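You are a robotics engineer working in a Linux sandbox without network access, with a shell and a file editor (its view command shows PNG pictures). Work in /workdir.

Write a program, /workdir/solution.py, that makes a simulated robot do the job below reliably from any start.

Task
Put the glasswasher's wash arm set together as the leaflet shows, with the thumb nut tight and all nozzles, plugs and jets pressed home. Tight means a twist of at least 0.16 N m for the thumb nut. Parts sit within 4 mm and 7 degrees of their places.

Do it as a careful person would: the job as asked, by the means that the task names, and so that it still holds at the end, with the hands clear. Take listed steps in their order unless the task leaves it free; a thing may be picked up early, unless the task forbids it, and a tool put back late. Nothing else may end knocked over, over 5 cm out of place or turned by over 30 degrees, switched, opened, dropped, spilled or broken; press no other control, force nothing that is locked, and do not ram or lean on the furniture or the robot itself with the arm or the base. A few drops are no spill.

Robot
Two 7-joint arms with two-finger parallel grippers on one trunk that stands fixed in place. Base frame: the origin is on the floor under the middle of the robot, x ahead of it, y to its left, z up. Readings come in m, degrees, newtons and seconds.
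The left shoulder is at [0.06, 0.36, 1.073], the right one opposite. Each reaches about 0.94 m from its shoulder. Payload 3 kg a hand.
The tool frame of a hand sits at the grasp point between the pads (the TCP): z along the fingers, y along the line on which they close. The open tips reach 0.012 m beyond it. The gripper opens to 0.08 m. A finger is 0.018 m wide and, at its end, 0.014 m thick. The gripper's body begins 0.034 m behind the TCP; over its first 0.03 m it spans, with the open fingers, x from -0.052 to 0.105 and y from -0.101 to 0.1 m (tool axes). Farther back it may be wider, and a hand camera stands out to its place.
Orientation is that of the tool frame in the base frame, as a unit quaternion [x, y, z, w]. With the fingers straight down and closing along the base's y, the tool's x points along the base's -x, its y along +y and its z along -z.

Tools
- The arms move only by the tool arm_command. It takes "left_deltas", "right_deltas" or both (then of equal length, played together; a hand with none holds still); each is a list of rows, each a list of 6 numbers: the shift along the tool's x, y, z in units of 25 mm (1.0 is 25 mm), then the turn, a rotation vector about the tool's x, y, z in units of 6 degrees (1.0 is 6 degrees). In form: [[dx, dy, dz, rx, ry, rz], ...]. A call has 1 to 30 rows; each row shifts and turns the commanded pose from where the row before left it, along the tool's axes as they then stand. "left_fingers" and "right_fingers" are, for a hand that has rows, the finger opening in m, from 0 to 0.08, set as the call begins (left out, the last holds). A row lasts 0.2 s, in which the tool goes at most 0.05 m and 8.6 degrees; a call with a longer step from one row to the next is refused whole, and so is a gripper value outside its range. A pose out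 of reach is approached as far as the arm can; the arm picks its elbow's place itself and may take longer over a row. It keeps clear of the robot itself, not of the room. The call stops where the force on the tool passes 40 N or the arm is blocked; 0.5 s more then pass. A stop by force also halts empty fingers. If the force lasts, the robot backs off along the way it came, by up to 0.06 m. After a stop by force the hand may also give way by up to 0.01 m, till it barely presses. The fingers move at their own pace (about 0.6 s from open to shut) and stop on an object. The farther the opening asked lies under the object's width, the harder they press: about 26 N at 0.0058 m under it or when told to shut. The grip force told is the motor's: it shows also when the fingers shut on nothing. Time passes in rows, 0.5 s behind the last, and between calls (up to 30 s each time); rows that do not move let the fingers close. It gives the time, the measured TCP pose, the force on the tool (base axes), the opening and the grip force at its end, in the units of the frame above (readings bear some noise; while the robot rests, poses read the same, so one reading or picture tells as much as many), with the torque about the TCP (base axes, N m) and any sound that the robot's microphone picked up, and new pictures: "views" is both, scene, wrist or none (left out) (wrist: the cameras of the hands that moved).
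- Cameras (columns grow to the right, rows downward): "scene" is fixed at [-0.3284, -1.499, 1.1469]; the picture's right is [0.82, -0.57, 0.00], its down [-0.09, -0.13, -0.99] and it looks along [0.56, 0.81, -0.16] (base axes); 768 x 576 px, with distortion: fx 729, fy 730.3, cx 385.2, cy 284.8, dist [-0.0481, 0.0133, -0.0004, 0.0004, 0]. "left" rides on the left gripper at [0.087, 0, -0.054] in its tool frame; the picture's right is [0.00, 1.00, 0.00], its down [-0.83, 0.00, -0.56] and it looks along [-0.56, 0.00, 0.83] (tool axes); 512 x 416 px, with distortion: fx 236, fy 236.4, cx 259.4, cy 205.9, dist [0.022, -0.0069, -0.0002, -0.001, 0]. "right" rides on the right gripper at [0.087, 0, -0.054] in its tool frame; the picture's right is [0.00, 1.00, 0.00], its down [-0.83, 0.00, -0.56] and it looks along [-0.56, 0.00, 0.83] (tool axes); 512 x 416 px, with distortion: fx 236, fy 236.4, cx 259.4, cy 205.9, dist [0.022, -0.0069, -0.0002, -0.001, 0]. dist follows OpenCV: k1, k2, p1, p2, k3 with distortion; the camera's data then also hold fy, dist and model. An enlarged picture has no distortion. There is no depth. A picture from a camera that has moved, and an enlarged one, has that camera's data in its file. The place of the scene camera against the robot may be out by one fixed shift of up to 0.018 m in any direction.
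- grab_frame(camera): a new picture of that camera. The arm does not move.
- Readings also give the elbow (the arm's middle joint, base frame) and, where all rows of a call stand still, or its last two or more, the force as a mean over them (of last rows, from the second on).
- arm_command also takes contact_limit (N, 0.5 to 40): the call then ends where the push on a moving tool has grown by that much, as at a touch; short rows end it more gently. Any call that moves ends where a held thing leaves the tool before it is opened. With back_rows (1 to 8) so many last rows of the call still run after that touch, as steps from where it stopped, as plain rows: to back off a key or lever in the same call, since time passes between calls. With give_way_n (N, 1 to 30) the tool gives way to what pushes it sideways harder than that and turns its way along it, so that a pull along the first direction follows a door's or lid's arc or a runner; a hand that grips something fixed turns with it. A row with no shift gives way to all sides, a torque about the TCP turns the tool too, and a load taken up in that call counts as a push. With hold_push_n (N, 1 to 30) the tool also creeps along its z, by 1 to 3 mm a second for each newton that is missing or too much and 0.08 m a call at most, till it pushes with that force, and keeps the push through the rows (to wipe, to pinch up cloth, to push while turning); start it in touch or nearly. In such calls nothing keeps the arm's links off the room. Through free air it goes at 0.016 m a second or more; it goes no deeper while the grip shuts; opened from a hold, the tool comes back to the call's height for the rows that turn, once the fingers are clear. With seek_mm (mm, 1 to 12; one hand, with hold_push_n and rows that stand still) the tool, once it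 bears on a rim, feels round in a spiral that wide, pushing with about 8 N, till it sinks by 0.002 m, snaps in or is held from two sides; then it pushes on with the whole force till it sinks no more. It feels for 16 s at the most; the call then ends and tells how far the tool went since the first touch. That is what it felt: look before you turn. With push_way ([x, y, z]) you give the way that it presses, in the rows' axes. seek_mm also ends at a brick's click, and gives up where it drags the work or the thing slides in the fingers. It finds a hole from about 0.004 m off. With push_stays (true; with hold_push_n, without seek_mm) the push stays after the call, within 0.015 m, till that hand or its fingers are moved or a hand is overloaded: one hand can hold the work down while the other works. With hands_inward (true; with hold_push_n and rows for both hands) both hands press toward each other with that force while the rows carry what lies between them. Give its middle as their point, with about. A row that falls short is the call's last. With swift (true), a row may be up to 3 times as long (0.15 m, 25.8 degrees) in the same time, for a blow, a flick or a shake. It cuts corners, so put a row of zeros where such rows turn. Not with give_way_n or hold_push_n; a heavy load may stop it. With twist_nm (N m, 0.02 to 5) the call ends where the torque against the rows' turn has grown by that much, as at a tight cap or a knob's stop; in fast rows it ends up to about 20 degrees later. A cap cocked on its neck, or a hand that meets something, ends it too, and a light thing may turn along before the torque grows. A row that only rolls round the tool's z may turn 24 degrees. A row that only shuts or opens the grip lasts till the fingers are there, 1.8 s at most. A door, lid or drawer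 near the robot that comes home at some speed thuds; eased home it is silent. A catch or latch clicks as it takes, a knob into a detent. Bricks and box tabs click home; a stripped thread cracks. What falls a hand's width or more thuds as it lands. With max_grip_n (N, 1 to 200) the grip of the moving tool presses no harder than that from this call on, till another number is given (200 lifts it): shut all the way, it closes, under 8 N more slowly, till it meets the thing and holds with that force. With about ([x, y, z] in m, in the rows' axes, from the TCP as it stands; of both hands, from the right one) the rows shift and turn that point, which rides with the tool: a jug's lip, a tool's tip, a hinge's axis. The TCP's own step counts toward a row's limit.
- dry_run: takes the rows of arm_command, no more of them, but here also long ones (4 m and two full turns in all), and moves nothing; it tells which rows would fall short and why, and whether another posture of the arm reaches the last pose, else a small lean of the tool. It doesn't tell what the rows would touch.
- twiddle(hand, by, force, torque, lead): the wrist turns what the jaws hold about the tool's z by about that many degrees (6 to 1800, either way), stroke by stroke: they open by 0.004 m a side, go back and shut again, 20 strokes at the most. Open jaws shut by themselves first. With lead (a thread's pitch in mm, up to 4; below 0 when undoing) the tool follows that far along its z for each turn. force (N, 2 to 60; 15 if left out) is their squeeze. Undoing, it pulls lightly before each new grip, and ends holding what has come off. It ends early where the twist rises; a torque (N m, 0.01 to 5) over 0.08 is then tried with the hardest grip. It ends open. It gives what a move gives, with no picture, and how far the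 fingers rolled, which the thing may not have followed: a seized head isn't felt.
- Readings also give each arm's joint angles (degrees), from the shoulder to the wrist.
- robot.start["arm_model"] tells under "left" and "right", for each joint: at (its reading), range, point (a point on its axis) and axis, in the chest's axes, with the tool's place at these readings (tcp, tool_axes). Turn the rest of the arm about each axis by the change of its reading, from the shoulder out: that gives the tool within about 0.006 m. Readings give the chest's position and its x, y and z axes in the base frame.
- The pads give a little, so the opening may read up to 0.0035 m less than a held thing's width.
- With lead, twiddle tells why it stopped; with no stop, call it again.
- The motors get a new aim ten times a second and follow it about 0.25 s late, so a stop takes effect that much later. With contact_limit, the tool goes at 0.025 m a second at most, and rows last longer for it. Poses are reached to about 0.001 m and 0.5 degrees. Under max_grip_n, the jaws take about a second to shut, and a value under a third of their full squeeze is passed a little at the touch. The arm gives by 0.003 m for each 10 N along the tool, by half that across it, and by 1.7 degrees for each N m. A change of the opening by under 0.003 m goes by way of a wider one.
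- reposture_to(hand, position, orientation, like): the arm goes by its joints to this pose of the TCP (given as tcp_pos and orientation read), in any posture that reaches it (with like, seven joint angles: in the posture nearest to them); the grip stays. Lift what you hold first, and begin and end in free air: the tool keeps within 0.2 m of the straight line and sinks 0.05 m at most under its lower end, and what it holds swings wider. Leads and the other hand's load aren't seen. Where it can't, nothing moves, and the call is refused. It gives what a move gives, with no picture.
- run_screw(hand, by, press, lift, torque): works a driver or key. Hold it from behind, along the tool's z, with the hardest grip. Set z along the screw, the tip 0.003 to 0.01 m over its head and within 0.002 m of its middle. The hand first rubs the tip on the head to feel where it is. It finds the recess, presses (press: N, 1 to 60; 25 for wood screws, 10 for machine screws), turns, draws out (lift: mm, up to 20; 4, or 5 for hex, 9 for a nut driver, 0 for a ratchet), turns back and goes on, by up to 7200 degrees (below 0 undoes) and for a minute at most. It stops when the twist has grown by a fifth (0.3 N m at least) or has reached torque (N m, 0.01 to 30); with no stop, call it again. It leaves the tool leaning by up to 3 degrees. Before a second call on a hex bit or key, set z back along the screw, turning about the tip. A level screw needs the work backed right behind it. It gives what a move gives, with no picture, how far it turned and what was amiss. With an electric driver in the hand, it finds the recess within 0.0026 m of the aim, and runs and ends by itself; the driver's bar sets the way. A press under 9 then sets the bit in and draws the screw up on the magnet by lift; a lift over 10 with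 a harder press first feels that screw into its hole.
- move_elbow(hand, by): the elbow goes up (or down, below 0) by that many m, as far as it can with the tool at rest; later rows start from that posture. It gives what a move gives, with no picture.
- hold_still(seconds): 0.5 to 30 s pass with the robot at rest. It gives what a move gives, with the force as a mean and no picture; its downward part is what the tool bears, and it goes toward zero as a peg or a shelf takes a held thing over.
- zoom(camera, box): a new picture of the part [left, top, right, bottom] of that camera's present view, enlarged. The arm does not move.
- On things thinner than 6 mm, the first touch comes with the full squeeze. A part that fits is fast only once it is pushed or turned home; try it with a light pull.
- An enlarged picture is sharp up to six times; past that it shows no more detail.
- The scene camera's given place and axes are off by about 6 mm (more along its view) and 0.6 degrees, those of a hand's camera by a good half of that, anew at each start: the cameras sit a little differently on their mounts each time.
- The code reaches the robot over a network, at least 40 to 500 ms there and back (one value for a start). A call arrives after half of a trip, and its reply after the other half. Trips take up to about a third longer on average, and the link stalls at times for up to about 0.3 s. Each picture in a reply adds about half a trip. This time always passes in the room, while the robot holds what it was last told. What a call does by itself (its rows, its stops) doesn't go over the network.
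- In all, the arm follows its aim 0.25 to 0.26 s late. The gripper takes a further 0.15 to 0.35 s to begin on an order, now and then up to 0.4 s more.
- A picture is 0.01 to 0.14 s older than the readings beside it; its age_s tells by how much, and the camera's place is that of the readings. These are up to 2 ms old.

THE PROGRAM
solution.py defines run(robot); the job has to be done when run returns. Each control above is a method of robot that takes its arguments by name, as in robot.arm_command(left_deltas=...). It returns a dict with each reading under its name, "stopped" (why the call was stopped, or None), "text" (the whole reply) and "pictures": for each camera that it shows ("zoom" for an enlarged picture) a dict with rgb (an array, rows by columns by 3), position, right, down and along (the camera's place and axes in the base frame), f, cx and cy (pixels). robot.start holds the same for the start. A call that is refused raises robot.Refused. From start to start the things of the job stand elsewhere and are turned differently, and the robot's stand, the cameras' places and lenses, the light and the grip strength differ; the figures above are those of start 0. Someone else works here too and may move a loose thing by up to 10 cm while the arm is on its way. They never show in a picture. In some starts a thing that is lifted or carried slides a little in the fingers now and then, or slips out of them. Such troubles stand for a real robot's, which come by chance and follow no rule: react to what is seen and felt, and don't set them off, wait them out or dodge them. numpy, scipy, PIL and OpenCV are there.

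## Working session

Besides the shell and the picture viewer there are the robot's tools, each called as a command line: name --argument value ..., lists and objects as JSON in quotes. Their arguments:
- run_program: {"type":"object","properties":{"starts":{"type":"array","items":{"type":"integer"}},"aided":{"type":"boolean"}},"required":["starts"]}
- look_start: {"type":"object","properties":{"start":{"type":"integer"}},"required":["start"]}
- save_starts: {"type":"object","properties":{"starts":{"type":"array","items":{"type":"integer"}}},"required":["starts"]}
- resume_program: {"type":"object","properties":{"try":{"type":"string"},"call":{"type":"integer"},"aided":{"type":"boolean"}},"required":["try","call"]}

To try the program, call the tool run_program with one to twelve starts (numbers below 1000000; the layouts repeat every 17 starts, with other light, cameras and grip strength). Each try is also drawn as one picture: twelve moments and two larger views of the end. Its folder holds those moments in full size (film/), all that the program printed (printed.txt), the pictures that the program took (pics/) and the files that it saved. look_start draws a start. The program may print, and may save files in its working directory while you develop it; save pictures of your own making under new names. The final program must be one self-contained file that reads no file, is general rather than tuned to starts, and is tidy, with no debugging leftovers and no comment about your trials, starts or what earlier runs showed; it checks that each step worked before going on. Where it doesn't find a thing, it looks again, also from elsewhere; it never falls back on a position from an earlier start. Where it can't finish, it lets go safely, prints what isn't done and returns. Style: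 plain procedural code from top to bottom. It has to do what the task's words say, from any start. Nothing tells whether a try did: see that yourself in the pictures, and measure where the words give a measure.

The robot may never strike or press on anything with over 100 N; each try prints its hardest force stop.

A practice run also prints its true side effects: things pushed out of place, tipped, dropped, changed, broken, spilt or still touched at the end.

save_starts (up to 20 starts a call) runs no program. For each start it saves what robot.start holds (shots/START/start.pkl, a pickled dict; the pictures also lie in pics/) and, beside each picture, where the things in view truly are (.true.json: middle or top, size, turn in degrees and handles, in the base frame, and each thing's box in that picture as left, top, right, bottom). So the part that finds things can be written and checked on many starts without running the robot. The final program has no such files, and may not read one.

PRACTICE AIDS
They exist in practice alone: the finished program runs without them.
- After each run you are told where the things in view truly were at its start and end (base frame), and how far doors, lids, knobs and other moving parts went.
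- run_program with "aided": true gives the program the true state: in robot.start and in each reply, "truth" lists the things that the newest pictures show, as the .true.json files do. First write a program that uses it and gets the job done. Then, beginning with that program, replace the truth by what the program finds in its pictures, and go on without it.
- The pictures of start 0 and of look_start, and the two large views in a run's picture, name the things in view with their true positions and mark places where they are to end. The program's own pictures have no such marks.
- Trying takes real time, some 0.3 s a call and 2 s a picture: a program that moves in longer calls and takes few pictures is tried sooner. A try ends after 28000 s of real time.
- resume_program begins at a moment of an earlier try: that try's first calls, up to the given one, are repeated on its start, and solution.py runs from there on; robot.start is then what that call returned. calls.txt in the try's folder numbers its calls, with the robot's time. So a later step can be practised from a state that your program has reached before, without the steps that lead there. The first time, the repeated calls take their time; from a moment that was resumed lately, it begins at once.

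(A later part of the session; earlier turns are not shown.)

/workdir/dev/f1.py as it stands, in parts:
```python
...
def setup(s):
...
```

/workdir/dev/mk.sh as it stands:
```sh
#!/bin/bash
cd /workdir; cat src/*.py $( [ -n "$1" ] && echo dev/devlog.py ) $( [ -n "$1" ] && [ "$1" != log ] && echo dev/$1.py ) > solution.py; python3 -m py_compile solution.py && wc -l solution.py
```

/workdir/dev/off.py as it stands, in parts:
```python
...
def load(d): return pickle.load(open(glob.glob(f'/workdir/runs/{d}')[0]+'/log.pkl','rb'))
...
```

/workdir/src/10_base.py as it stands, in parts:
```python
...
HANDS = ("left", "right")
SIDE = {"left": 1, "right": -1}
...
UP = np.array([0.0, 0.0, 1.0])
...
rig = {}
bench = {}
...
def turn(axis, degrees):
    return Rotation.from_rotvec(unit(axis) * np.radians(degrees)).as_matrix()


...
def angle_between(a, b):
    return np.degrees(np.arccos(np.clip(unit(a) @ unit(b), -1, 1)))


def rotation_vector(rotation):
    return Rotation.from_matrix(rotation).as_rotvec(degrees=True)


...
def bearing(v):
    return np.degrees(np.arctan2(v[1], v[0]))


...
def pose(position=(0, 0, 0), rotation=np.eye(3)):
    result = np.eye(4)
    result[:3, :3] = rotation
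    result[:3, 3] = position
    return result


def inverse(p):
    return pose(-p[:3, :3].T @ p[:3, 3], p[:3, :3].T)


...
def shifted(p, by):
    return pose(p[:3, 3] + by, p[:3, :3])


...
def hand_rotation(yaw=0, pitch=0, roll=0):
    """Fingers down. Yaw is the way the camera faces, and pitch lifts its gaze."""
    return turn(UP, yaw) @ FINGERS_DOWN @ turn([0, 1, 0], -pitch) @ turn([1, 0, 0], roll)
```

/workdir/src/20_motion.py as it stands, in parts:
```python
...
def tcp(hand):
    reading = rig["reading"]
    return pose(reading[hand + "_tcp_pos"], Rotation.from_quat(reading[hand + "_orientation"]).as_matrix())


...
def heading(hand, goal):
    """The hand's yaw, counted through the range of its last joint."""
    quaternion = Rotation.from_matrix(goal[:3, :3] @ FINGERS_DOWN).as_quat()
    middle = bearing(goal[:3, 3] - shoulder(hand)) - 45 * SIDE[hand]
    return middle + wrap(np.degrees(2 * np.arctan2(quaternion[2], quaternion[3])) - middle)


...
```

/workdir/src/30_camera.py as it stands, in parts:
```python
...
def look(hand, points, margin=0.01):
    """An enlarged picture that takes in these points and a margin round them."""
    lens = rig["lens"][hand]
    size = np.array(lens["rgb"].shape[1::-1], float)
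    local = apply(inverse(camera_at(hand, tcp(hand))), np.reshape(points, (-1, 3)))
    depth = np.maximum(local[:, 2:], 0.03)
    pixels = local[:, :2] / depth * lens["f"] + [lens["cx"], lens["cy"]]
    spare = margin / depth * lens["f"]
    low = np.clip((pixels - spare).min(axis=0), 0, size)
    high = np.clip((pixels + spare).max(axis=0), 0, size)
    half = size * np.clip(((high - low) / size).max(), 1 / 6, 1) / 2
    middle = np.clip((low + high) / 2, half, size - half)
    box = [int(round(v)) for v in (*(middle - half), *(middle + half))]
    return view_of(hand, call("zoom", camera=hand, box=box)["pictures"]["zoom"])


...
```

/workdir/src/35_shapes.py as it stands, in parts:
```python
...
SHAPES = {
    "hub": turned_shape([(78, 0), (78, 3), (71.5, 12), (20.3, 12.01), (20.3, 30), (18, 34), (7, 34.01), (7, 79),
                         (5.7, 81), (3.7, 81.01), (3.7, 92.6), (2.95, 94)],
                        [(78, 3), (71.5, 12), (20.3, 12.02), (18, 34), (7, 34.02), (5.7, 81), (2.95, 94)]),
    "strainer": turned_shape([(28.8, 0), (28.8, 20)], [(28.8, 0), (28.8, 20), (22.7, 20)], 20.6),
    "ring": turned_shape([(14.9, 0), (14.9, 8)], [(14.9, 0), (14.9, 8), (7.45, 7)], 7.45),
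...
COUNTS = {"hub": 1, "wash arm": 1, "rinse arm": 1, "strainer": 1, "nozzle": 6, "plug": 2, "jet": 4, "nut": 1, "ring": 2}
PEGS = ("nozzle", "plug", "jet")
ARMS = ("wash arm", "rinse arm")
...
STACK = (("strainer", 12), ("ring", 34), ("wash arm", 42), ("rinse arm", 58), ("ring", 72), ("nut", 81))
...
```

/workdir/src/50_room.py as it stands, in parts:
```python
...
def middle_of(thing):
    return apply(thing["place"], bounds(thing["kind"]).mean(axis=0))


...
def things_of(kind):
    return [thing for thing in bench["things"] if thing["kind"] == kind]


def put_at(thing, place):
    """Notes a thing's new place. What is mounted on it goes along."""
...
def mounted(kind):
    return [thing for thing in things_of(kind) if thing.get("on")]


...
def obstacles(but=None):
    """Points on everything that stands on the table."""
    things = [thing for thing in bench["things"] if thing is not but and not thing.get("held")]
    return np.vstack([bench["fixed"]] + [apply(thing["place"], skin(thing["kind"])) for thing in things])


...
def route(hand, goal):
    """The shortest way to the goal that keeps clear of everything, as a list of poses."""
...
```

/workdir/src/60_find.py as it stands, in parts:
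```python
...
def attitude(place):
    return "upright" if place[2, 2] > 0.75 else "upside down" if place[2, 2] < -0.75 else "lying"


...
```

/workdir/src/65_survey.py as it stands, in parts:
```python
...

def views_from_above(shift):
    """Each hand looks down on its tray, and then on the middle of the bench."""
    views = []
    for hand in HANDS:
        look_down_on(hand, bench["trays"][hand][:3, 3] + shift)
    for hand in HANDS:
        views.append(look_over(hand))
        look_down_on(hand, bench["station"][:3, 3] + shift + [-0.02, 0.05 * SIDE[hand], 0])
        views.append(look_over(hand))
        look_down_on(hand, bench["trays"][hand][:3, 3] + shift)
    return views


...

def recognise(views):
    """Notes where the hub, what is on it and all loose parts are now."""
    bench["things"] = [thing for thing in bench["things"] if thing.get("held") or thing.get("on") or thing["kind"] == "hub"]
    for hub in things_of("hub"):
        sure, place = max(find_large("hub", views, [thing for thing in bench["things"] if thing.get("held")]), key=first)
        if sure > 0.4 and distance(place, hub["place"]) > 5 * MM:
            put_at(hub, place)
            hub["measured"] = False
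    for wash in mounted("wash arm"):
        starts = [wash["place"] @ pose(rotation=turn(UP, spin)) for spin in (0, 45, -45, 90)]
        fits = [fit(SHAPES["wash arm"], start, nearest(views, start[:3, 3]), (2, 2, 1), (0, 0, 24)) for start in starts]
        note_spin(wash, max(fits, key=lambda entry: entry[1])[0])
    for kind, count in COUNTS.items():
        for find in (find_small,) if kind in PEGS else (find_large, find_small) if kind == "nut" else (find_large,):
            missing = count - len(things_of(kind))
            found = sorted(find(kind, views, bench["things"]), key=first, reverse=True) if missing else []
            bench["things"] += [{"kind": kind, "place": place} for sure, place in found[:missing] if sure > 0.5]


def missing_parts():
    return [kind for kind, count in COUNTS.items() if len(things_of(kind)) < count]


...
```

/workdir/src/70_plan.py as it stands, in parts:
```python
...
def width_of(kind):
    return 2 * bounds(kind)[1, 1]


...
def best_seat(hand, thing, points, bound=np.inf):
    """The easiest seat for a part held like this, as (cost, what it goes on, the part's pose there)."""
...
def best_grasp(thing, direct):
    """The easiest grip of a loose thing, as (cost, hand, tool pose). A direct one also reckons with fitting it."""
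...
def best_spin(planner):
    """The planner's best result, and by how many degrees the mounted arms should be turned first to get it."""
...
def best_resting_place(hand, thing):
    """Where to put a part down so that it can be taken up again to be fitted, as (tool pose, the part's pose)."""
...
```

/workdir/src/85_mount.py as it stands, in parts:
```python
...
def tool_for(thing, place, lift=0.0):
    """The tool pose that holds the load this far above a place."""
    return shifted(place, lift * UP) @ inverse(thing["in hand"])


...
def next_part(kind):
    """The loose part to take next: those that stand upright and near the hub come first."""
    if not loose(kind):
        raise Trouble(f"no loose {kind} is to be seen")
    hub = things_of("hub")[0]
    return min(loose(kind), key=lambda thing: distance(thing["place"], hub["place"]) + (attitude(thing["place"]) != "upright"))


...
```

```bash
cd /workdir && cat src/80_handle.py src/85_mount.py; cat dev/devlog.py dev/off.py dev/f1.py dev/lg.sh dev/kv.py
```

```text
# ---------------------------------------------------------------- taking parts up and putting them down

def outline_points(kind, place):
    """The points of a part that a picture of it should take in. Of an arm, that is its middle."""
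    return apply(place, corners_of(np.clip(bounds(kind), -0.055, 0.055)[None]))


def check_hold(hand, strict=True):
    """Forgets a load that is no longer between the fingers."""
    thing = load_of(hand)
    if thing and opening(hand) < 0.45 * min(width_of(thing["kind"]), 0.02):
        bench["things"] = [other for other in bench["things"] if other is not thing]
        if strict:
            raise Trouble(f"the {thing['kind']} has slipped out of the fingers")


def examine(thing, views):
    """Finds how a loose thing really rests, from close views. Tells whether that is much as expected."""
    kind, expected = thing["kind"], thing["place"]
    shape, view, blockers = SHAPES[kind], views[-1], others_near(thing, views[-1])
    if kind in ARMS:
        place, support = fit(shape, expected, views, (5, 5, 5), (8, 2.5, 2.5), expected[:3, :3], blockers)
    else:
        starts = [(0.0, rested(kind, middle_of(thing), expected[:3, :3]))]
        if kind in PEGS or attitude(expected) != "upright":
            seen = patches(view, kind, [other for other in bench["things"] if other.get("on")])
            seen = [patch for patch in seen if np.linalg.norm(patch["point"] - middle_of(thing)) < 0.03]
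            if not seen:
                raise Trouble(f"the {kind} is not where it was")
            poses = resting_poses(kind, [min(seen, key=lambda patch: np.linalg.norm(patch["point"] - middle_of(thing)))])
            starts = [entry for entry in poses if attitude(entry[1]) != "lying"]
            starts += [entry for entry in poses if attitude(entry[1]) == "lying"][:3]
        fits = []
        for agreement, start in starts:
            spread = (2, 2, 0) if len(starts) > 1 else (6, 6, 0)
            place, support = fit(shape, start, views, spread, (0, 0, 8 * (attitude(start) == "lying")), blockers=blockers)
            fits.append((support + agreement + 0.08 * (start[:3, 2] @ expected[:3, 2]), place, support))
        _, place, support = max(fits, key=first)
        leaning, better = fit(shape, place, views, (2, 2, 2), (11, 11, 0), blockers=blockers)
        if better > support + 0.12:
            place, support = leaning, better
    if support < 0.4 or colour_share(kind, place, view) < 0.4:
        raise Trouble(f"the {kind} is not where it was")
    thing["place"] = place
    return distance(place, expected) < 8 * MM and angle_between(place[:3, 2], expected[:3, 2]) < 15


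def inspect_side(thing):
    """Looks across an arm that lies on its side, to see which way its holes face."""
    kind, middle, points = thing["kind"], middle_of(thing), obstacles()
    views = []
    for side in (-90, 90):
        tools = [pose(middle + 0.09 * UP, hand_rotation(bearing(thing["place"][:3, 0]) + side + skew, pitch))
                 for pitch in (0, 15, -15) for skew in (0, -20, 20)]
        (cost, tool), hand = min(((easiest(hand, tools, 0.08, points), hand) for hand in HANDS), key=lambda entry: entry[0][0])
        if np.isfinite(cost):
            travel(hand, tool)
            views.append(look(hand, apply(thing["place"], [[-0.11, 0, 0], [0.11, 0, 0]])))
    if not views:
        raise Trouble(f"the {kind} is out of reach")
    flat = rolled(kind, thing["place"], -roll_of(thing["place"]))
    fits = []
    for roll in (90, -90, 35, -35):
        start = rested(kind, middle, rolled(kind, flat, roll)[:3, :3])
        place, support = fit(SHAPES[kind], start, views, (7, 7, 3), (8, 2, 2), flat[:3, :3])
        holes = edge_support(dict(SHAPES[kind], lines=[]), place, views)
        fits.append((support + 0.5 * (holes - 0.4) * (holes > 0), place))
    thing["place"] = max(fits, key=first)[1]
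    thing["inspected"] = True


def see_in_hand(hand, view, shift, tilt):
    """Fits the hand's load in a view (spreads along the tool's axes). Returns its pose in the hand and the support."""
    thing = load_of(hand)
    place, support = fit(SHAPES[thing["kind"]], view["tool"] @ thing["in hand"], [view], shift, tilt, view["tool"][:3, :3])
    return inverse(view["tool"]) @ place, support


def look_with_load(hand, points, margin=8 * MM):
    """A view of the hand's load and these points. Notes it if the load has slid in the fingers."""
    check_hold(hand)
    thing = load_of(hand)
    view = look(hand, np.vstack([outline_points(thing["kind"], tcp(hand) @ thing["in hand"]), points]), margin)
    in_hand, support = see_in_hand(hand, view, (0.4, 0.4, 0.4), (0.3, 0.7, 0.3))
    if support < thing["support"] - 0.1:
        slid, better = see_in_hand(hand, view, (6, 0.5, 8), (1, 20, 0.5))
        if better > support + 0.1:
            in_hand, thing["support"] = slid, better
    thing["in hand"] = in_hand
    return view


def take(hand, thing, tool):
    """Looks at a thing from above the planned grip, and takes it up if it rests as expected."""
    kind = thing["kind"]
    grip, was = inverse(thing["place"]) @ tool, thing["place"]
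    set_fingers(hand, min(max(width_of(kind), 0.026 * (kind in ARMS)) + 0.012, 0.08))
    travel(hand, shifted(tool, 0.055 * UP))
    views = [look(hand, outline_points(kind, thing["place"]), 0.018)]
    if not examine(thing, views):
        return
    options = [option for _, _, tools in grasps(thing) for option in tools]
    tool = min(options, key=lambda option: np.linalg.norm((option - shifted(tool, (thing["place"] - was)[:3, 3]))[:3] * [1, 1, 1, 20]))
    ease_down(hand, tool, (30, 24))
    move(hand, tool, pace=6 * MM, rest=1, contact_limit=5)
    if tcp(hand)[2, 3] > tool[2, 3] + 3.5 * MM:
        move(hand, tool, pace=2 * MM, rest=1, contact_limit=4)
    if tcp(hand)[2, 3] > tool[2, 3] + 3.5 * MM:
        move(hand, shifted(tool, 0.05 * UP))
        raise Trouble(f"the fingers met something on their way to the {kind}")
    if kind in ARMS:
        examine(thing, views + [look(hand, outline_points(kind, thing["place"]))])
    set_fingers(hand, 0)
    move(hand, rig["aim"][hand], rest=1)
    thing.update({"held": hand, "in hand": inverse(tcp(hand)) @ thing["place"]})
    check_hold(hand)
    view = look(hand, outline_points(kind, thing["place"]), 6 * MM)
    thing["in hand"] = inverse(view["tool"]) @ thing["place"]
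    thing["in hand"][1, 3] -= apply(thing["in hand"], bounds(kind).mean(axis=0))[1]
    spreads = ((0.7, 1, 0.7), (10, 0.7, 2.5)) if kind in ARMS else ((1.5, 0.8, 0.4), (3, 2, 3))
    thing["in hand"], thing["support"] = see_in_hand(hand, view, *spreads)
    move(hand, shifted(rig["aim"][hand], 0.035 * UP), pace=0.012)
    check_hold(hand)


def let_go(hand, lift=0.06):
    """Opens the fingers a little and lifts the hand."""
    thing = load_of(hand)
    move(hand, rig["aim"][hand], rest=1, fingers=opening(hand) + 0.011)
    if thing:
        thing["held"] = None
    move(hand, shifted(rig["aim"][hand], 0.012 * UP), shifted(rig["aim"][hand], lift * UP), pace=0.012, rest=1)


def put_down(hand):
    """Puts the hand's load on a free spot, turned as near as may be to the way it is wanted."""
    thing = load_of(hand)
    tool, place = best_resting_place(hand, thing)
    travel(hand, shifted(tool, 0.04 * UP))
    check_hold(hand)
    move(hand, shifted(tool, 8 * MM * UP), pace=8 * MM, contact_limit=6)
    move(hand, shifted(tool, -1 * MM * UP), pace=1 * MM, rest=1, contact_limit=2.5)
    thing["place"] = place
    if thing["kind"] in ARMS:
        move(hand, rig["aim"][hand], rest=2, fingers=0.05)
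    let_go(hand)


def spin_arms(degrees):
    """Turns the mounted arms on the spindle, with one of them loose between the open fingers."""
    wash = mounted("wash arm")[0]
    home = wash["place"]
    shares = np.linspace(0, 1, int(abs(degrees) / 5) + 2)
    best = (np.inf, None, None, None)
    for arm, hand, end, facing, pitch in itertools.product([wash, *mounted("rinse arm")], HANDS, (0, 180), (0, 180), (0, 15, -15)):
        radius, tips = (0.113, 0.005) if arm is wash else (0.083, 0.004)
        tool = arm["place"] @ pinch(radius * level(end), hand_rotation(facing, pitch), tips)
        tools = [home @ pose(rotation=turn(UP, share * degrees)) @ inverse(home) @ tool for share in shares]
        width = width_of(arm["kind"]) + 0.008
        cost = abs(pitch) / 15 + 100 * bool(load_of(hand)) + max(strain(hand, step) for step in tools)
        cost += 100 * (abs(twist(hand, tools[0]) - twist(hand, tools[-1])) > 150)
        best = min(best, (cost + effort(hand, tool, width, obstacles(), best[0] - cost), hand, arm, tools), key=first)
    cost, hand, arm, tools = best
    if cost > 100:
        raise Trouble("the arms cannot be turned")
    set_fingers(hand, width_of(arm["kind"]) + 0.012)
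    travel(hand, shifted(tools[0], 0.05 * UP))
    before = wash["place"]
    track_arm(hand, arm, tools[0][:3, 3])
    tools = [wash["place"] @ inverse(before) @ tool for tool in tools]
    stopped = move(hand, shifted(tools[0], 0.02 * UP), tools[0], pace=0.01, contact_limit=6)
    if not stopped:
        set_fingers(hand, width_of(arm["kind"]) + 0.003)
        stopped = move(hand, *tools[1:], rest=2)
        put_at(wash, wash["place"] @ pose(rotation=turn(UP, degrees)))
    let_go(hand)
    if stopped:
        raise Trouble("the fingers met something while turning the arms")
    track_arm(hand, arm, tools[-1][:3, 3])


def track_arm(hand, arm, point):
    """Looks at a mounted arm round this point, and notes how far it has turned."""
    view = look_with_load(hand, [point], 0.04) if load_of(hand) else look(hand, [point], 0.045)
    place, support = follow_arm(arm, [view], 12, 2)
    if support < 0.45:
        raise Trouble(f"the {arm['kind']} is not where it was")
    note_spin(arm, place)
    return place


# ---------------------------------------------------------------- fitting the parts

def tool_for(thing, place, lift=0.0):
    """The tool pose that holds the load this far above a place."""
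    return shifted(place, lift * UP) @ inverse(thing["in hand"])


def held_place(hand):
    return tcp(hand) @ load_of(hand)["in hand"]


def seat_error(thing, view):
    """How far (up) a mounted part sits from its seat, or None if it is not to be seen there."""
    kind = thing["kind"]
    tilt = (2, 2, 6) if kind in ARMS else (2, 2, 0)
    place, support = fit(SHAPES[kind], shifted(thing["place"], 2 * MM * UP), [view], (0.5, 0.5, 5), tilt,
                         thing["place"][:3, :3], others_near(thing, view))
    return (place - thing["place"])[2, 3] if support > 0.35 else None


def over_spindle(hand, seat):
    """Brings the hand's load just above the spindle's tip. Returns its seat as the camera then sees it."""
    thing, hub = load_of(hand), things_of("hub")[0]
    clear = bench["table"] + SPINDLE_TOP - seat[2, 3]
    bare = thing["kind"] in ("ring", "nut")
    travel(hand, tool_for(thing, seat, clear + 0.03))
    for leeway, lifts in ((6, (16, 12, 8, 4)), (1.5, (4,))):
        spindle = apply(hub["place"], [0.07 * UP, SPINDLE_TOP * UP] if bare else circle(0.05, 0.012))
        view = look_with_load(hand, spindle)
        place, support = fit(SHAPES["hub"], hub["place"], [view], (leeway, leeway, 0), 0, blockers=others_near(hub, view))
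        if support < 0.35 or distance(place, hub["place"]) > 3 * MM:
            hub["measured"] = False
            raise Trouble("the hub is not where it was")
        if bare:
            seat = pose([*place[:2, 3], seat[2, 3]], seat[:3, :3])
        ease_down(hand, tool_for(thing, seat, clear), lifts)
    return seat


def slide_on(hand, base, seat):
    """Slides the strainer, a ring or an arm down the spindle."""
    thing = load_of(hand)
    kind = thing["kind"]
    aim = over_spindle(hand, seat)
    lift = release_lift(thing, seat)
    for limit in (5, 8, 8):
        move(hand, tool_for(thing, aim, lift - 1 * MM * (lift == 0)), pace=4 * MM, rest=1, contact_limit=limit)
        check_hold(hand)
        if held_place(hand)[2, 3] < seat[2, 3] + lift + 2.5 * MM:
            break
    else:
        move(hand, tool_for(thing, aim, 0.07), pace=0.01)
        raise Trouble(f"the {kind} caught on the spindle")
    let_go(hand, 0.07)
    thing.update(on=base, place=seat)
    error = seat_error(thing, look(hand, outline_points(kind, seat)))
    if error is None or error > 3 * MM:
        print(f"The {kind} may not be seated.")


def start_nut(hand, base, seat):
    """Sets the thumb nut on the spindle and turns it until its thread has caught."""
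    nut = load_of(hand)
    aim = over_spindle(hand, seat)
    tip = bench["table"] + SPINDLE_TOP
    move(hand, tool_for(nut, aim, 4 * MM), pace=1.5 * MM, rest=1, contact_limit=3)
    axis = [float(v) for v in nut["in hand"][:3, 3]]
    call("arm_command", **{hand + "_deltas": [[0, 0, 0, 0, 0, NUT_START_TURN / 90]] * 15}, hold_push_n=4, about=axis)
    rig["aim"][hand] = tcp(hand)
    check_hold(hand)
    if held_place(hand)[2, 3] > tip - 3 * MM:
        move(hand, shifted(tcp(hand), 0.03 * UP), pace=5 * MM, contact_limit=8)
        raise Trouble("the thumb nut did not find the spindle")
    nut.update(on=base, place=pose([*seat[:2, 3], held_place(hand)[2, 3]]), seat=seat)
    let_go(hand, 0.03)


def tighten_nut():
    """Runs the thumb nut down until it is tight."""
    nut, hub = mounted("nut")[0], things_of("hub")[0]
    axis = hub["place"][:3, 3]
    hand = min(HANDS, key=lambda hand: np.linalg.norm(shoulder(hand) - axis))
    tool = pinch(axis, hand_rotation(bearing(axis - shoulder(hand)) - 45 * SIDE[hand]), nut["place"][2, 3] + 7 * MM)
    set_fingers(hand, 0.048)
    travel(hand, shifted(tool, 0.04 * UP))
    ease_down(hand, tool, (30, 20, 10, 0))
    for _ in range(6):
        stopped = call("twiddle", hand=hand, by=1500, force=20, torque=0.25, lead=1.25)["stopped"]
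        if stopped:
            break
    rig["aim"][hand] = tcp(hand)
    let_go(hand, 0.07)
    put_at(nut, pose(axis + STACK[-1][1] * MM * UP))
    error = seat_error(nut, look(hand, outline_points("nut", nut["place"])))
    if "twist" not in str(stopped) or error is None or error > 3 * MM:
        raise Trouble("the thumb nut is not tight")
    hub["measured"] = False


def peg_over_hole(hand, arm, hole, spin, tilt):
    """Looks at the held peg and the hole. Returns the arm's pose, and the peg's foot and the camera in the hole's frame."""
    peg = load_of(hand)
    view = look_with_load(hand, [apply(arm["place"], hole)], 0.022)
    place, support = follow_arm(arm, [view], spin, tilt)
    if support < 0.4:
        raise Trouble(f"the {arm['kind']} is not where it was")
    note_spin(arm, place)
    foot, eye = apply(inverse(place), [(view["tool"] @ peg["in hand"])[:3, 3], view["camera"][:3, 3]]) - hole
    return place, foot, eye


def insert(hand, arm, seat):
    """Sets a peg into its hole and presses it home."""
    peg = load_of(hand)
    kind, stem = peg["kind"], stem_of(peg["kind"])
    on_arm = inverse(arm["place"]) @ seat
    hole = on_arm[:3, 3] + stem * UP
    sideways = angle_between(peg["in hand"][:3, 2], -UP) > 40
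    travel(hand, tool_for(peg, seat, stem + 0.035))
    place = track_arm(hand, arm, apply(arm["place"], hole))
    correction = np.zeros(3)
    for _ in range(6):
        ease_down(hand, tool_for(peg, place @ on_arm @ pose(correction), stem), (16, 12, 8, 4))
        place, _, _ = peg_over_hole(hand, arm, hole, 2, 1.5)
        aim = place @ on_arm @ pose(correction)
        ease_down(hand, tool_for(peg, aim, stem), (2.5,))
        move(hand, tool_for(peg, aim, -8 * MM), pace=1.5 * MM, contact_limit=3)
        _, foot, eye = peg_over_hole(hand, arm, hole, 3, 4)
        entered = foot[2] < -3.5 * MM
        miss = foot + (eye - foot) * np.clip(-foot[2] / (eye - foot)[2], -0.04, 0.04) * (not entered)
        if entered and sideways:
            break
        if (entered or np.linalg.norm(miss[:2]) < 0.8 * MM) and any(push_down(hand, newtons) for newtons in (12, 17)):
            peg["snapped"] = True
            move(hand, tool_for(peg, aim, -1 * MM), pace=3 * MM, contact_limit=6)
            break
        move(hand, tool_for(peg, aim, stem + 0.008), pace=5 * MM)
        correction -= np.clip(miss, -2 * MM, 2 * MM) @ on_arm[:3, :3] * [1, 1, 0]
    else:
        raise Trouble(f"the {kind} did not go into its hole")
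    let_go(hand, 0.05)
    peg.update(on=arm, place=arm["place"] @ on_arm)


def press_home(peg):
    """Presses a peg that stands in its hole home with the tips of the shut fingers."""
    def planner():
        crown, points = apply(peg["place"], (bounds(peg["kind"])[1, 2] + 3.5 * MM) * UP), obstacles(but=peg)
        tools = [pinch(crown, hand_rotation(yaw), crown[2]) for yaw in YAWS]
        return min(((*easiest(hand, tools, 0.0, points), hand) for hand in HANDS), key=first)

    (cost, tool, hand), spin = best_spin(planner)
    if spin:
        spin_arms(spin)
        cost, tool, hand = planner()
    if not np.isfinite(cost):
        raise Trouble(f"a {peg['kind']} is out of reach")
    set_fingers(hand, 0.0)
    travel(hand, shifted(tool, 0.045 * UP))
    before = peg["place"]
    track_arm(hand, peg["on"], peg["place"][:3, 3])
    tool = peg["place"] @ inverse(before) @ tool
    ease_down(hand, tool, (12, 6))
    move(hand, shifted(tool, -0.014 * UP), pace=2 * MM, contact_limit=3)
    peg["snapped"] = any(push_down(hand, newtons) for newtons in (12, 17))
    move(hand, shifted(tool, 0.05 * UP), pace=0.012)


def next_part(kind):
    """The loose part to take next: those that stand upright and near the hub come first."""
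    if not loose(kind):
        raise Trouble(f"no loose {kind} is to be seen")
    hub = things_of("hub")[0]
    return min(loose(kind), key=lambda thing: distance(thing["place"], hub["place"]) + (attitude(thing["place"]) != "upright"))


def fetch(thing):
    """One move toward having this thing in hand: turning the arms out of the way, a closer look or taking it up."""
    if thing["kind"] in ARMS and abs(roll_of(thing["place"])) > 55 and not thing.get("inspected"):
        return inspect_side(thing)
    for direct in (True, False):
        (cost, hand, tool), spin = best_spin(lambda: best_grasp(thing, direct))
        if cost < (16 if direct else np.inf):
            return spin_arms(spin) if spin else take(hand, thing, tool)
    raise Trouble(f"the {thing['kind']} cannot be gripped where it is")


def add_part(kind):
    """Gets the next part of this kind and fits it. One that cannot be fitted as it is held is laid down afresh."""
    for _ in range(14):
        hand = next((hand for hand in HANDS if load_of(hand)), None)
        if not any(hub.get("measured") for hub in things_of("hub")):
            measure_hub()
        elif hand is None:
            fetch(next_part(kind))
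        elif load_of(hand)["kind"] != kind:
            put_down(hand)
        else:
            (cost, base, seat), spin = best_spin(lambda: best_seat(hand, load_of(hand), obstacles()))
            if not np.isfinite(cost):
                put_down(hand)
            elif spin:
                spin_arms(spin)
            else:
                return (insert if kind in PEGS else start_nut if kind == "nut" else slide_on)(hand, base, seat)
    raise Trouble(f"the {kind} could not be brought to its place")


def persist(step, *arguments):
    """Does a step. After a trouble it looks the bench over and has another go."""
    for attempt in range(6):
        try:
            if attempt:
                survey()
            return step(*arguments)
        except (Trouble, rig["robot"].Refused) as trouble:
            print(f"Trouble: {trouble}.")
    raise Trouble("too many attempts have failed")


def assemble():
    for kind, _ in STACK:
        persist(add_part, kind)
    persist(tighten_nut)
    for kind in PEGS:
        for _ in range(COUNTS[kind]):
            persist(add_part, kind)
            for peg in mounted(kind):
                if not peg.get("snapped"):
                    persist(press_home, peg)


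def run(robot):
    rig.update(robot=robot, reading=robot.start, correction={}, lens={}, mount={}, white={})
    call("hold_still", seconds=0.5)
    rig["aim"] = {hand: tcp(hand) for hand in HANDS}
    try:
        get_ready()
        assemble()
        print("The wash arm set is together.")
    except Trouble as trouble:
        print(f"Not done: {trouble}.")
    for hand in HANDS:
        park(hand)
# ---- dev logging
import pickle as _pk, time as _tm
_LOG=open('log.txt','w'); _KEEP=[]
def dbg(*a):
    print(*[np.round(x,4).tolist() if isinstance(x,np.ndarray) else round(float(x),4) if isinstance(x,(float,np.floating)) else x for x in a],file=_LOG,flush=True)
_call=call; _N=[0]
def call(control,**a):
    r=_call(control,**a); _N[0]+=1
    if control in('zoom','grab_frame'):
        dbg(f'  #{_N[0]} {control} {a}'); return r
    extra=[l for l in r['text'].split('\n') if not l.startswith(('left_','right_','chest','time_s','left joints','right joints'))]
    hs=[h for h in HANDS if h+'_deltas' in a or a.get('hand')==h] or HANDS
    o={k:(len(v) if k.endswith('deltas') else round(v,4) if isinstance(v,float) else v) for k,v in a.items()}
    s=f"  #{_N[0]} t={r.get('time_s')} {control} {o} "
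    if control!='dry_run':
      for h in hs: s+=f"| {h[0]} p{r[h+'_tcp_pos']} F{r[h+'_ft_force']} T{r[h+'_torque']} w{r[h+'_grip_width']} g{r[h+'_finger_force']} q{[round(x) for x in r[h+'_joint angles']]}"
    dbg(s, r.get('stopped') or '', *extra)
    return r
def keep(tag,v,**k): _KEEP.append(dict(tag=tag,view=v,n=_N[0],**k))
def dump(): _pk.dump(dict(keep=_KEEP,rig={k:v for k,v in rig.items() if k not in('robot',)},bench=bench,truth=rig['robot'].start.get('truth')),open('log.pkl','wb'))
import pickle,glob,sys,os,time
for _f in sorted(glob.glob('/workdir/src/*.py')): exec(compile(open(_f).read(),_f,'exec'))
np.set_printoptions(suppress=True,linewidth=200,precision=3)
def dbg(*a): print(*[np.round(x,4).tolist() if isinstance(x,np.ndarray) else round(float(x),4) if isinstance(x,(float,np.floating)) else x for x in a])
def keep(*a,**k): pass
def load(d): return pickle.load(open(glob.glob(f'/workdir/runs/{d}')[0]+'/log.pkl','rb'))
def draw(view,items,gamma=0.7,scale=1,blockers=(),text=None):
    im=(255*(view['rgb']/255.)**gamma).astype('u1')
    im=cv2.resize(im,None,fx=scale,fy=scale,interpolation=cv2.INTER_CUBIC if scale>1 else cv2.INTER_AREA)
    for n,(shape,place) in enumerate(items):
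        pts,_=visible_edges(shape,place,view,blockers)
        for u in (project(view,pts)+.5)*scale-.5: cv2.circle(im,tuple((u*16).astype(int)),14,[(255,0,255),(255,255,0),(0,255,255)][n%3],-1,cv2.LINE_AA,4)
    im=im[::-1,::-1].copy()
    if text: cv2.putText(im,text,(4,14),0,0.5,(255,0,0),1,cv2.LINE_AA)
    return im
def show(ims,cols=3,name='s'):
    ims=list(ims); H=max(i.shape[0] for i in ims); W=max(i.shape[1] for i in ims)
    ims=[np.pad(i,((0,H-i.shape[0]),(0,W-i.shape[1]),(0,0))) for i in ims]
    while len(ims)%cols: ims.append(np.zeros_like(ims[0]))
    cv2.imwrite(f'/workdir/pics/{name}.png',np.vstack([np.hstack(ims[i:i+cols]) for i in range(0,len(ims),cols)])[...,::-1])
from cal import *
import json
NAMES={'spindle hub':'hub','intake strainer':'strainer','bearing ring':'ring','wash arm':'wash arm','rinse arm':'rinse arm','thumb nut':'nut','wash nozzle':'nozzle','flushing plug':'plug','rinse jet':'jet'}
def truth(s): return json.load(open(f'/workdir/shots/{s%17}/pics/000_scene.true.json'))['things']
def setup(s):
    cor,L=finger_cal(f'006_start{s}'); rig.update(L['rig']); rig['white']={}; V=[]; trays={}
    for k in L['keep']:
        v=dict(k['view'],camera=k['view']['given']@cor[k['view']['hand']]); h=v['hand']
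        if k['tag']=='wide':
            a=smooth(v).reshape(-1,3); a=a[(a.max(1)<250)&(a.min(1)>60)&(a.min(1)>.7*a.max(1))]; rig['white'][h]=np.median(a.mean(1,keepdims=True)/a,axis=0).astype('f4')
        if k['tag'] in('top','side'): V.append(v)
        if k['tag']=='top':
            n,lab,st,_=cv2.connectedComponentsWithStats(cv2.morphologyEx(coloured(v,'tray').astype('u1'),cv2.MORPH_CLOSE,np.ones((25,25)))); i=1+st[1:,4].argmax()
            P=at_height(v,np.argwhere(lab==i)[:,::-1],.751); c,sz,a=cv2.minAreaRect((P[:,:2]*1000).astype('f4')); trays[h]=pose([c[0]/1000,c[1]/1000,.74])
    bench['things']=[]; furnish(trays); return V
if __name__=='__main__':
  for s in map(int,sys.argv[1:]):
    V=setup(s); T=truth(s); print('== start',s)
    for kind,n in COUNTS.items():
        t0=time.time(); R=sorted((find_small if kind in PEGS else find_large)(kind,V,bench['things']),key=lambda e:-e[0]); o=''
        for i,(sure,pl) in enumerate(R[:n+2]):
            th=dict(kind=kind,place=pl); m=middle_of(th)
            if i<n: bench['things'].append(th)
            c=[t for t in T if NAMES[t['name']]==kind]; t=min(c,key=lambda t:np.linalg.norm(t['centre']-m)); e=np.linalg.norm(t['centre']-m)*1000
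            tilt=np.degrees(np.arccos(pl[2,2].clip(-1,1)))
            o+=f" {'|' if i==n else ''}{sure:.2f}/{e:.0f}"+(f"[{tilt:.0f}:{t['tilt'] if e<20 else '?'}]" if tilt>2 or (e<20 and t['tilt']>2) else '')
        print(f'{kind:10s}{time.time()-t0:4.1f}s',o)
#!/bin/bash
# lg.sh RUN START  -> compact log
sed -E "s/ q\[[^]]*\]//g; s/'(left|right)_deltas'/n/; s/arm_command //; s/'//g; s/left_|right_//g" /workdir/runs/$1_start$2/log.txt | grep -v 'zoom {' 
from off import *
# kv.py RUN START tags|all first last cols scale
L=load(f'{sys.argv[1]}_start{sys.argv[2]}'); tags=sys.argv[3].split(','); a,b=int(sys.argv[4]),int(sys.argv[5])
cols=int(sys.argv[6]) if len(sys.argv)>6 else 5; sc=float(sys.argv[7]) if len(sys.argv)>7 else 0.7
ims=[draw(k['view'],[(SHAPES[k['kind']],k['place'])] if 'kind' in k and k.get('place') is not None else [],scale=sc*512/k['view']['rgb'].shape[1],text=f"{k['n']} {k['tag']} {k.get('kind','')} {k.get('note','')}") for k in L['keep'] if (k['tag'] in tags or tags==['all']) and a<=k['n']<=b]
print(len(ims)); show(ims[:30],cols)
```

```bash
cd /workdir && df -h . | tail -1; du -sh runs; ls runs/009_start*/ | head -30; ls runs/009_start0/pics | wc -l; cat dev/cal.py
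cat > dev/devlog.py <<'EOF'
# ---- dev logging
import pickle as _pk, time as _tm, sys as _sy, traceback as _tb
_LOG=open('log.txt','w'); _REC=open('rec.pkl','wb'); _N=[0]; _V=[0]; _DEPTH=[0]; _TRUTH=[None]
def _fmt(x):
    if isinstance(x,dict) and 'kind' in x: return f"<{x['kind']} {np.round(x['place'][:3,3]*1000,1).tolist()}>"
    if isinstance(x,np.ndarray) and x.shape==(4,4): return f"P{np.round(x[:3,3]*1000,1).tolist()}z{np.round(x[:3,2],3).tolist()}y{bearing(x[:3,0]):.1f}"
    if isinstance(x,np.ndarray): return str(np.round(x,4).tolist()) if x.size<10 else f'arr{x.shape}'
    if isinstance(x,(float,np.floating)): return str(round(float(x),4))
    if isinstance(x,dict): return f"v{x.get('id','?')}"
    if isinstance(x,(list,tuple)): return '('+', '.join(map(_fmt,x[:6]))+')'
    return str(x)
def dbg(*a): print(' '*_DEPTH[0]+' '.join(map(_fmt,a)),file=_LOG,flush=True)
def _rec(**k): _pk.dump(dict(k,n=_N[0]),_REC); _REC.flush()
_call=call
def call(control,**a):
    try: r=_call(control,**a)
    except Exception as e:
        dbg('REFUSED',control,e); raise
    _N[0]+=1
    if r.get('truth'): _TRUTH[0]=r['truth']
    if control in('zoom','grab_frame'): return r
    extra=[l for l in r['text'].split('\n') if not l.startswith(('left_','right_','chest','time_s','left joints','right joints'))]
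    hs=[h for h in HANDS if h+'_deltas' in a or a.get('hand')==h] or HANDS
    o=' '.join(f"{k.replace('left_','').replace('right_','').replace('deltas','n')}={len(v) if k.endswith('deltas') else _fmt(v)}" for k,v in a.items())
    s=f"#{_N[0]} t={r.get('time_s')} {control.replace('arm_command','')} {o} "
    if control!='dry_run':
      for h in hs: s+=f"| {h[0]} p{np.round(np.array(r[h+'_tcp_pos'])*1000,1).tolist()} F{r[h+'_ft_force']} T{r[h+'_torque']} w{r[h+'_grip_width']*1000:.1f} g{r[h+'_finger_force']} q{[round(x) for x in r[h+'_joint angles']]}"
    dbg(s, r.get('stopped') or '', *extra)
    return r
def _keep_view(v):
    if 'id' not in v:
        _V[0]+=1; v['id']=_V[0]
        meta={k:x for k,x in v.items() if k not in('rgb','smooth','edges','hsv')}
        _rec(what='view',view=meta,truth=_TRUTH[0],jpg=cv2.imencode('.jpg',np.clip(v['rgb'],0,255).astype('u1'),[1,96,cv2.IMWRITE_JPEG_SAMPLING_FACTOR,cv2.IMWRITE_JPEG_SAMPLING_FACTOR_444])[1])
    return v
def _wrap_view(f):
    def g(*a,**k): return _keep_view(f(*a,**k))
    return g
look=_wrap_view(look); look_over=_wrap_view(look_over); look_wide=_wrap_view(look_wide)
_fit=fit
def fit(shape,place,views,shift,tilt,axes=np.eye(3),blockers=()):
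    p,s=_fit(shape,place,views,shift,tilt,axes,blockers)
    kind=next((k for k in SHAPES if SHAPES[k] is shape),'other'); who=_sy._getframe(1).f_code.co_name
    if who.startswith('<'): who=_sy._getframe(2).f_code.co_name
    ids=[v.get('id') for v in views]
    _rec(what='fit',kind=kind,who=who,start=place,place=p,support=s,ids=ids,shift=shift,tilt=tilt,axes=axes,blockers=[(next((k for k in SHAPES if SHAPES[k] is b),None),q) for b,q in blockers])
    if not _QUIET[0]:
        t=''
        if _TRUTH[0] and kind!='other':
            m=middle_of(dict(kind=kind,place=p)); c=[x for x in _TRUTH[0] if _NAMES.get(x['name'])==kind and 'centre' in x]
            if c:
                e=min((m-x['centre'] for x in c),key=np.linalg.norm)*1000
                t=f"err{np.round(e,1).tolist()}" if np.linalg.norm(e)<30 else 'err?'
        dbg(f"fit {who} {kind} v{ids} s={s:.2f} d{np.round((p-place)[:3,3]*1000,1).tolist()} r{np.round(rotation_vector(p[:3,:3]@place[:3,:3].T),1).tolist()} {t}")
    return p,s
_NAMES={'spindle hub':'hub','intake strainer':'strainer','bearing ring':'ring','wash arm':'wash arm','rinse arm':'rinse arm','thumb nut':'nut','wash nozzle':'nozzle','flushing plug':'plug','rinse jet':'jet'}
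_QUIET=[0]
def _state(tag): _rec(what='state',tag=tag,bench={k:v for k,v in bench.items()},rig={k:v for k,v in rig.items() if k not in('robot','reading','lens')},reading={k:v for k,v in rig['reading'].items() if k!='pictures'})
def _trace(name,quiet=False,state=False):
    f=globals()[name]
    def g(*a,**k):
        if state: _state(name)
        if not quiet: dbg('>',name,*a)
        _DEPTH[0]+=1; _QUIET[0]+=quiet; t=_tm.process_time()
        try: r=f(*a,**k)
        except Trouble as e:
            if not hasattr(e,'seen'): e.seen=1; dbg('!! TROUBLE',name,e)
            raise
        finally: _DEPTH[0]-=1; _QUIET[0]-=quiet
        if r is not None or quiet: dbg('<',name,r if name not in('views_from_above',) else '',f'{_tm.process_time()-t:.1f}s')
        if name=='recognise':
            for th in bench['things']: dbg('  ',th,th['place'][:3,2],'on' if th.get('on') else '')
        return r
    globals()[name]=g
for _n in 'calibrate survey feel_table measure_hub examine inspect_side take put_down spin_arms slide_on start_nut tighten_nut insert press_home peg_over_hole push_down seat_error add_part check_all reseat topple'.split():
    if _n in globals(): _trace(_n,state=_n in('add_part','put_down','insert','take','press_home','examine'))
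for _n in 'recognise best_spin best_resting_place'.split(): _trace(_n,quiet=True,state=True)
_run=run
def run(robot):
    try: _run(robot)
    except BaseException:
        dbg(_tb.format_exc()); raise
    finally:
        _state('end'); dbg('calls',_N[0],'views',_V[0],'cpu',_tm.process_time())
EOF
cat > dev/p1.py <<'EOF'
from f1 import *
for s in map(int,sys.argv[1:]):
    V=setup(s); rig['reading']={'chest position':[0,0,1.073]}
    t0=time.time(); recognise(V); print('== start',s,f'{time.time()-t0:.1f}s',missing_parts())
    pickle.dump((bench,{k:v for k,v in rig.items() if k!='lens'}),open(f'/workdir/dev/bench{s}.pkl','wb'))
EOF
cd dev && timeout 550 python3 p1.py 0 1 2 3 4 5 7 8 13
```

```text
/dev/vda        252G  2.4G   79G   3% /
949M	runs
runs/009_start0/:
calls.txt
film
film.png
log.pkl
log.txt
pics
printed.txt
solution.py

runs/009_start17/:
calls.txt
film
film.png
log.pkl
log.txt
pics
printed.txt
solution.py

runs/009_start34/:
calls.txt
film
film.png
log.pkl
log.txt
pics
printed.txt
solution.py
32
from off import *
def finger_cal(run):
    L=load(run); out={}
    for h in HANDS:
        m=L['rig']['mount'][h]
        V=[dict(k['view']) for k in L['keep'] if k['tag']=='fing' and k['view']['hand']==h][:2]
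        for v in V: w=v.pop('opening'); v['camera']=m
        T,sup=fit(dict(fingers_shape(w),boxes=[]),np.eye(4),V,[9,9,16],0.5,axes=m[:3,:3])
        out[h]=inverse(m)@inverse(T)@m
    return out,L
if __name__=='__main__':
    for s in(0,1,2,3,4,5,7,8,13):
        c,L=finger_cal(f'006_start{s}')
        for h in HANDS:
            m=L['rig']['mount'][h]; print(s,h,m[:3,3]*1000,rotation_vector(m[:3,:3]),c[h][:3,3]*1000,rotation_vector(c[h][:3,:3]))
== start 0 22.1s []
== start 1 21.1s []
== start 2 24.3s []
== start 3 24.8s []
== start 4 25.8s []
== start 5 22.0s []
== start 7 23.7s []
== start 8 19.4s []
== start 13 34.0s []
```

```bash
cd /workdir/dev && cat > p2.py <<'EOF'
from off import *
def desc(tool):
    z=tool[:3,2]; return f"yaw{heading('left',tool):.0f} lean{angle_between(z,-UP):.0f}"
for s in map(int,sys.argv[1:]):
    b,r=pickle.load(open(f'/workdir/dev/bench{s}.pkl','rb')); bench.clear(); bench.update(b); rig.update(r)
    rig['aim']={h:pose([.33,.47*SIDE[h],1.07],hand_rotation()) for h in HANDS}
    def sethand(h,p,w):
        rig['aim'][h]=p; rig['reading'].update({h+'_tcp_pos':p[:3,3],h+'_orientation':Rotation.from_matrix(p[:3,:3]).as_quat(),h+'_grip_width':w})
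    for h in HANDS: sethand(h,rig['aim'][h],.08)
    print('== start',s,things_of('hub')[0]['place'][:3,3])
    for kind in [k for k,_ in STACK]+[k for k in PEGS for _ in range(COUNTS[k])]:
        thing=next_part(kind); o=f'{kind:9s}'
        for rnd in range(5):
            t0=time.time()
            for direct in (True,False):
                (cost,hand,tool),spin=best_spin(lambda:best_grasp(thing,direct))
                if cost<(16 if direct else np.inf): break
            o+=f" | {attitude(thing['place'])[:3]} {'D' if direct else 'I'} {cost:.1f} {hand} spin{spin} {desc(tool) if tool is not None else ''} {time.time()-t0:.1f}s"
            if tool is None: o+=' FAIL'; break
            if spin: w=mounted('wash arm')[0]; put_at(w,w['place']@pose(rotation=turn(UP,spin)))
            thing.update({'held':hand,'in hand':inverse(tool)@thing['place']}); sethand(hand,shifted(tool,.035*UP),width_of(kind))
            t0=time.time(); (cost,base,seat),spin=best_spin(lambda:best_seat(hand,thing,obstacles()))
            if np.isfinite(cost):
                if spin: w=mounted('wash arm')[0]; put_at(w,w['place']@pose(rotation=turn(UP,spin))); cost,base,seat=best_seat(hand,thing,obstacles())
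                t1=time.time(); way=route(hand,tool_for(thing,seat,.05))
                o+=f" -> {cost:.1f} spin{spin} {desc(tool_for(thing,seat))} {t1-t0:.1f}s route {time.time()-t1:.1f}s"+(f" yaw{bearing(seat[:3,0]):.0f}" if kind in ARMS else '')
                thing.update(held=None,on=base,place=seat); break
            tool,place=best_resting_place(hand,thing); o+=f" -> down {desc(tool)} {place[:3,3].round(2)} {time.time()-t0:.1f}s"
            thing.update(held=None,place=place)
        print(o,flush=True)
EOF
timeout 570 python3 p2.py 0 5
```

```text
== start 0 [ 0.662 -0.055  0.74 ]
strainer  | upr D 3.0 left spin0 yaw-15 lean12 0.4s -> 2.2 spin0 yaw-75 lean12 0.1s route 0.3s
ring      | upr D 2.3 left spin0 yaw-0 lean24 1.1s -> 1.0 spin0 yaw-75 lean24 0.1s route 0.1s
wash arm  | upr D 1.2 left spin0 yaw-101 lean1 0.7s -> 0.8 spin0 yaw-75 lean0 0.0s route 0.6s yaw105
rinse arm | upr D 0.2 left spin0 yaw-89 lean1 0.1s -> 0.2 spin0 yaw-165 lean0 0.0s route 0.3s yaw15
ring      | upr D 0.2 left spin0 yaw-45 lean0 0.1s -> 0.2 spin0 yaw-165 lean0 0.1s route 0.1s
nut       | upr D 0.5 left spin0 yaw-45 lean0 0.1s -> 0.5 spin0 yaw15 lean0 0.0s route 0.0s
nozzle    | upr D 0.6 right spin0 yaw60 lean12 1.1s -> 0.3 spin0 yaw-255 lean12 0.2s route 0.1s
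nozzle    | upr D 1.6 right spin0 yaw15 lean12 0.7s -> 1.2 spin0 yaw75 lean12 0.1s route 0.6s
nozzle    | upr D 0.7 right spin0 yaw60 lean12 0.5s -> 0.4 spin0 yaw-255 lean12 0.1s route 0.1s
nozzle    | upr D 0.7 right spin0 yaw45 lean0 0.3s -> 0.7 spin0 yaw90 lean0 0.1s route 0.6s
nozzle    | upr D 1.9 right spin0 yaw30 lean24 0.4s -> 0.5 spin0 yaw-255 lean24 0.2s route 0.1s
nozzle    | upr D 0.6 right spin0 yaw30 lean0 0.3s -> 0.6 spin0 yaw105 lean0 0.1s route 0.5s
plug      | upr D 2.4 right spin0 yaw90 lean24 0.9s -> 0.6 spin0 yaw-255 lean24 0.2s route 0.0s
plug      | upr D 0.5 left spin0 yaw-90 lean12 0.4s -> 0.2 spin0 yaw-75 lean12 0.0s route 0.3s
jet       | upr D 0.6 right spin0 yaw45 lean0 0.5s -> 0.6 spin0 yaw15 lean0 0.2s route 0.2s
jet       | upr D 0.6 right spin0 yaw45 lean0 0.3s -> 0.6 spin0 yaw15 lean0 0.1s route 0.1s
jet       | upr D 1.4 right spin0 yaw-270 lean12 0.7s -> 0.6 spin0 yaw30 lean12 0.2s route 0.1s
jet       | upr D 1.2 right spin0 yaw-285 lean12 0.4s -> 0.9 spin0 yaw45 lean12 0.1s route 0.2s
== start 5 [ 0.555 -0.066  0.74 ]
strainer  | upr D 2.2 right spin0 yaw75 lean24 1.0s -> 1.0 spin0 yaw75 lean24 0.1s route 0.5s
ring      | upr D 2.2 left spin0 yaw-60 lean24 1.0s -> 1.0 spin0 yaw-75 lean24 0.1s route 0.1s
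wash arm  | upr D 1.5 left spin0 yaw21 lean9 0.6s -> 1.1 spin0 yaw-45 lean0 0.0s route 0.2s yaw-45
rinse arm | upr D 0.1 left spin0 yaw-12 lean2 0.1s -> 0.0 spin0 yaw-135 lean0 0.0s route 0.8s yaw45
ring      | upr D 0.0 right spin0 yaw-225 lean0 0.2s -> 0.0 spin0 yaw45 lean0 0.0s route 0.1s
nut       | upr D 0.5 right spin0 yaw60 lean0 0.1s -> 0.5 spin0 yaw-195 lean0 0.0s route 0.1s
nozzle    | upr D 1.4 right spin0 yaw0 lean12 1.7s -> 0.7 spin0 yaw-240 lean12 0.2s route 0.7s
nozzle    | upr D 0.7 right spin0 yaw75 lean12 0.8s -> 0.4 spin0 yaw-225 lean12 0.1s route 0.1s
nozzle    | upr D 0.7 right spin0 yaw60 lean0 0.8s -> 0.7 spin0 yaw-240 lean0 0.2s route 0.4s
nozzle    | upr D 0.8 right spin0 yaw60 lean12 0.5s -> 0.5 spin0 yaw-225 lean12 0.1s route 0.1s
nozzle    | upr D 0.6 right spin0 yaw15 lean0 0.5s -> 0.6 spin0 yaw-225 lean0 0.2s route 0.3s
nozzle    | lyi I 1.4 left spin0 yaw-84 lean20 0.1s -> down yaw-0 lean20 [0.54 0.2  0.75] 0.3s | lyi D 2.8 right spin0 yaw-180 lean45 0.4s -> 2.5 spin0 yaw-240 lean45 0.1s route 0.4s
plug      | upr D 0.5 left spin0 yaw-105 lean12 0.6s -> 0.2 spin0 yaw-45 lean12 0.1s route 0.1s
plug      | upr D 0.6 right spin0 yaw15 lean12 0.4s -> 0.3 spin0 yaw-225 lean12 0.1s route 0.1s
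jet       | upr D 3.1 left spin0 yaw-90 lean24 1.7s -> 0.3 spin0 yaw-120 lean24 0.2s route 0.1s
jet       | upr D 1.0 right spin0 yaw0 lean0 0.3s -> 0.5 spin0 yaw45 lean0 0.1s route 0.2s
jet       | upr D 0.5 right spin0 yaw-255 lean0 0.7s -> 0.5 spin0 yaw45 lean0 0.1s route 0.0s
jet       | upr D 0.5 right spin0 yaw75 lean0 0.5s -> 0.5 spin0 yaw45 lean0 0.1s route 0.5s
```

```bash
cd /workdir/dev && timeout 400 python3 p2.py 1 2 3 4 7 8 13 | grep -E "==|FAIL|down|spin[-1-9]| (1[0-9]|[5-9])\.[0-9] (left|right|spin)"; cd /workdir; dev/mk.sh log
```

```text
== start 1 [0.571 0.127 0.74 ]
== start 2 [0.549 0.037 0.74 ]
== start 3 [0.594 0.062 0.74 ]
rinse arm | lyi I inf None spin0  0.4s FAIL
1889 solution.py
Traceback (most recent call last):
  File "/workdir/dev/p2.py", line 16, in <module>
    (cost,hand,tool),spin=best_spin(lambda:best_grasp(thing,direct))
                          ~~~~~~~~~^^^^^^^^^^^^^^^^^^^^^^^^^^^^^^^^^
  File "/workdir/src/70_plan.py", line 149, in best_spin
    best, best_cost, chosen = planner(), np.inf, 0
                              ~~~~~~~^^
  File "/workdir/dev/p2.py", line 16, in <lambda>
    (cost,hand,tool),spin=best_spin(lambda:best_grasp(thing,direct))
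                                           ~~~~~~~~~~^^^^^^^^^^^^^^
  File "/workdir/src/70_plan.py", line 142, in best_grasp
    cost += best_seat(hand, dict(thing, **{"in hand": inverse(tool) @ thing["place"]}), points, best[0] - cost)[0]
            ~~~~~~~~~^^^^^^^^^^^^^^^^^^^^^^^^^^^^^^^^^^^^^^^^^^^^^^^^^^^^^^^^^^^^^^^^^^^^^^^^^^^^^^^^^^^^^^^^^^
  File "/workdir/src/70_plan.py", line 113, in best_seat
    for cost, base, seat in open_seats(kind, lean > 40) if lean < (4 if kind == "nut" else 68 if kind in PEGS else 40) else ():
                            ~~~~~~~~~~^^^^^^^^^^^^^^^^^
  File "/workdir/src/70_plan.py", line 62, in open_seats
    arm = mounted(HOLES[kind][0])[0]
          ~~~~~~~~~~~~~~~~~~~~~~~^^^
IndexError: list index out of range
```

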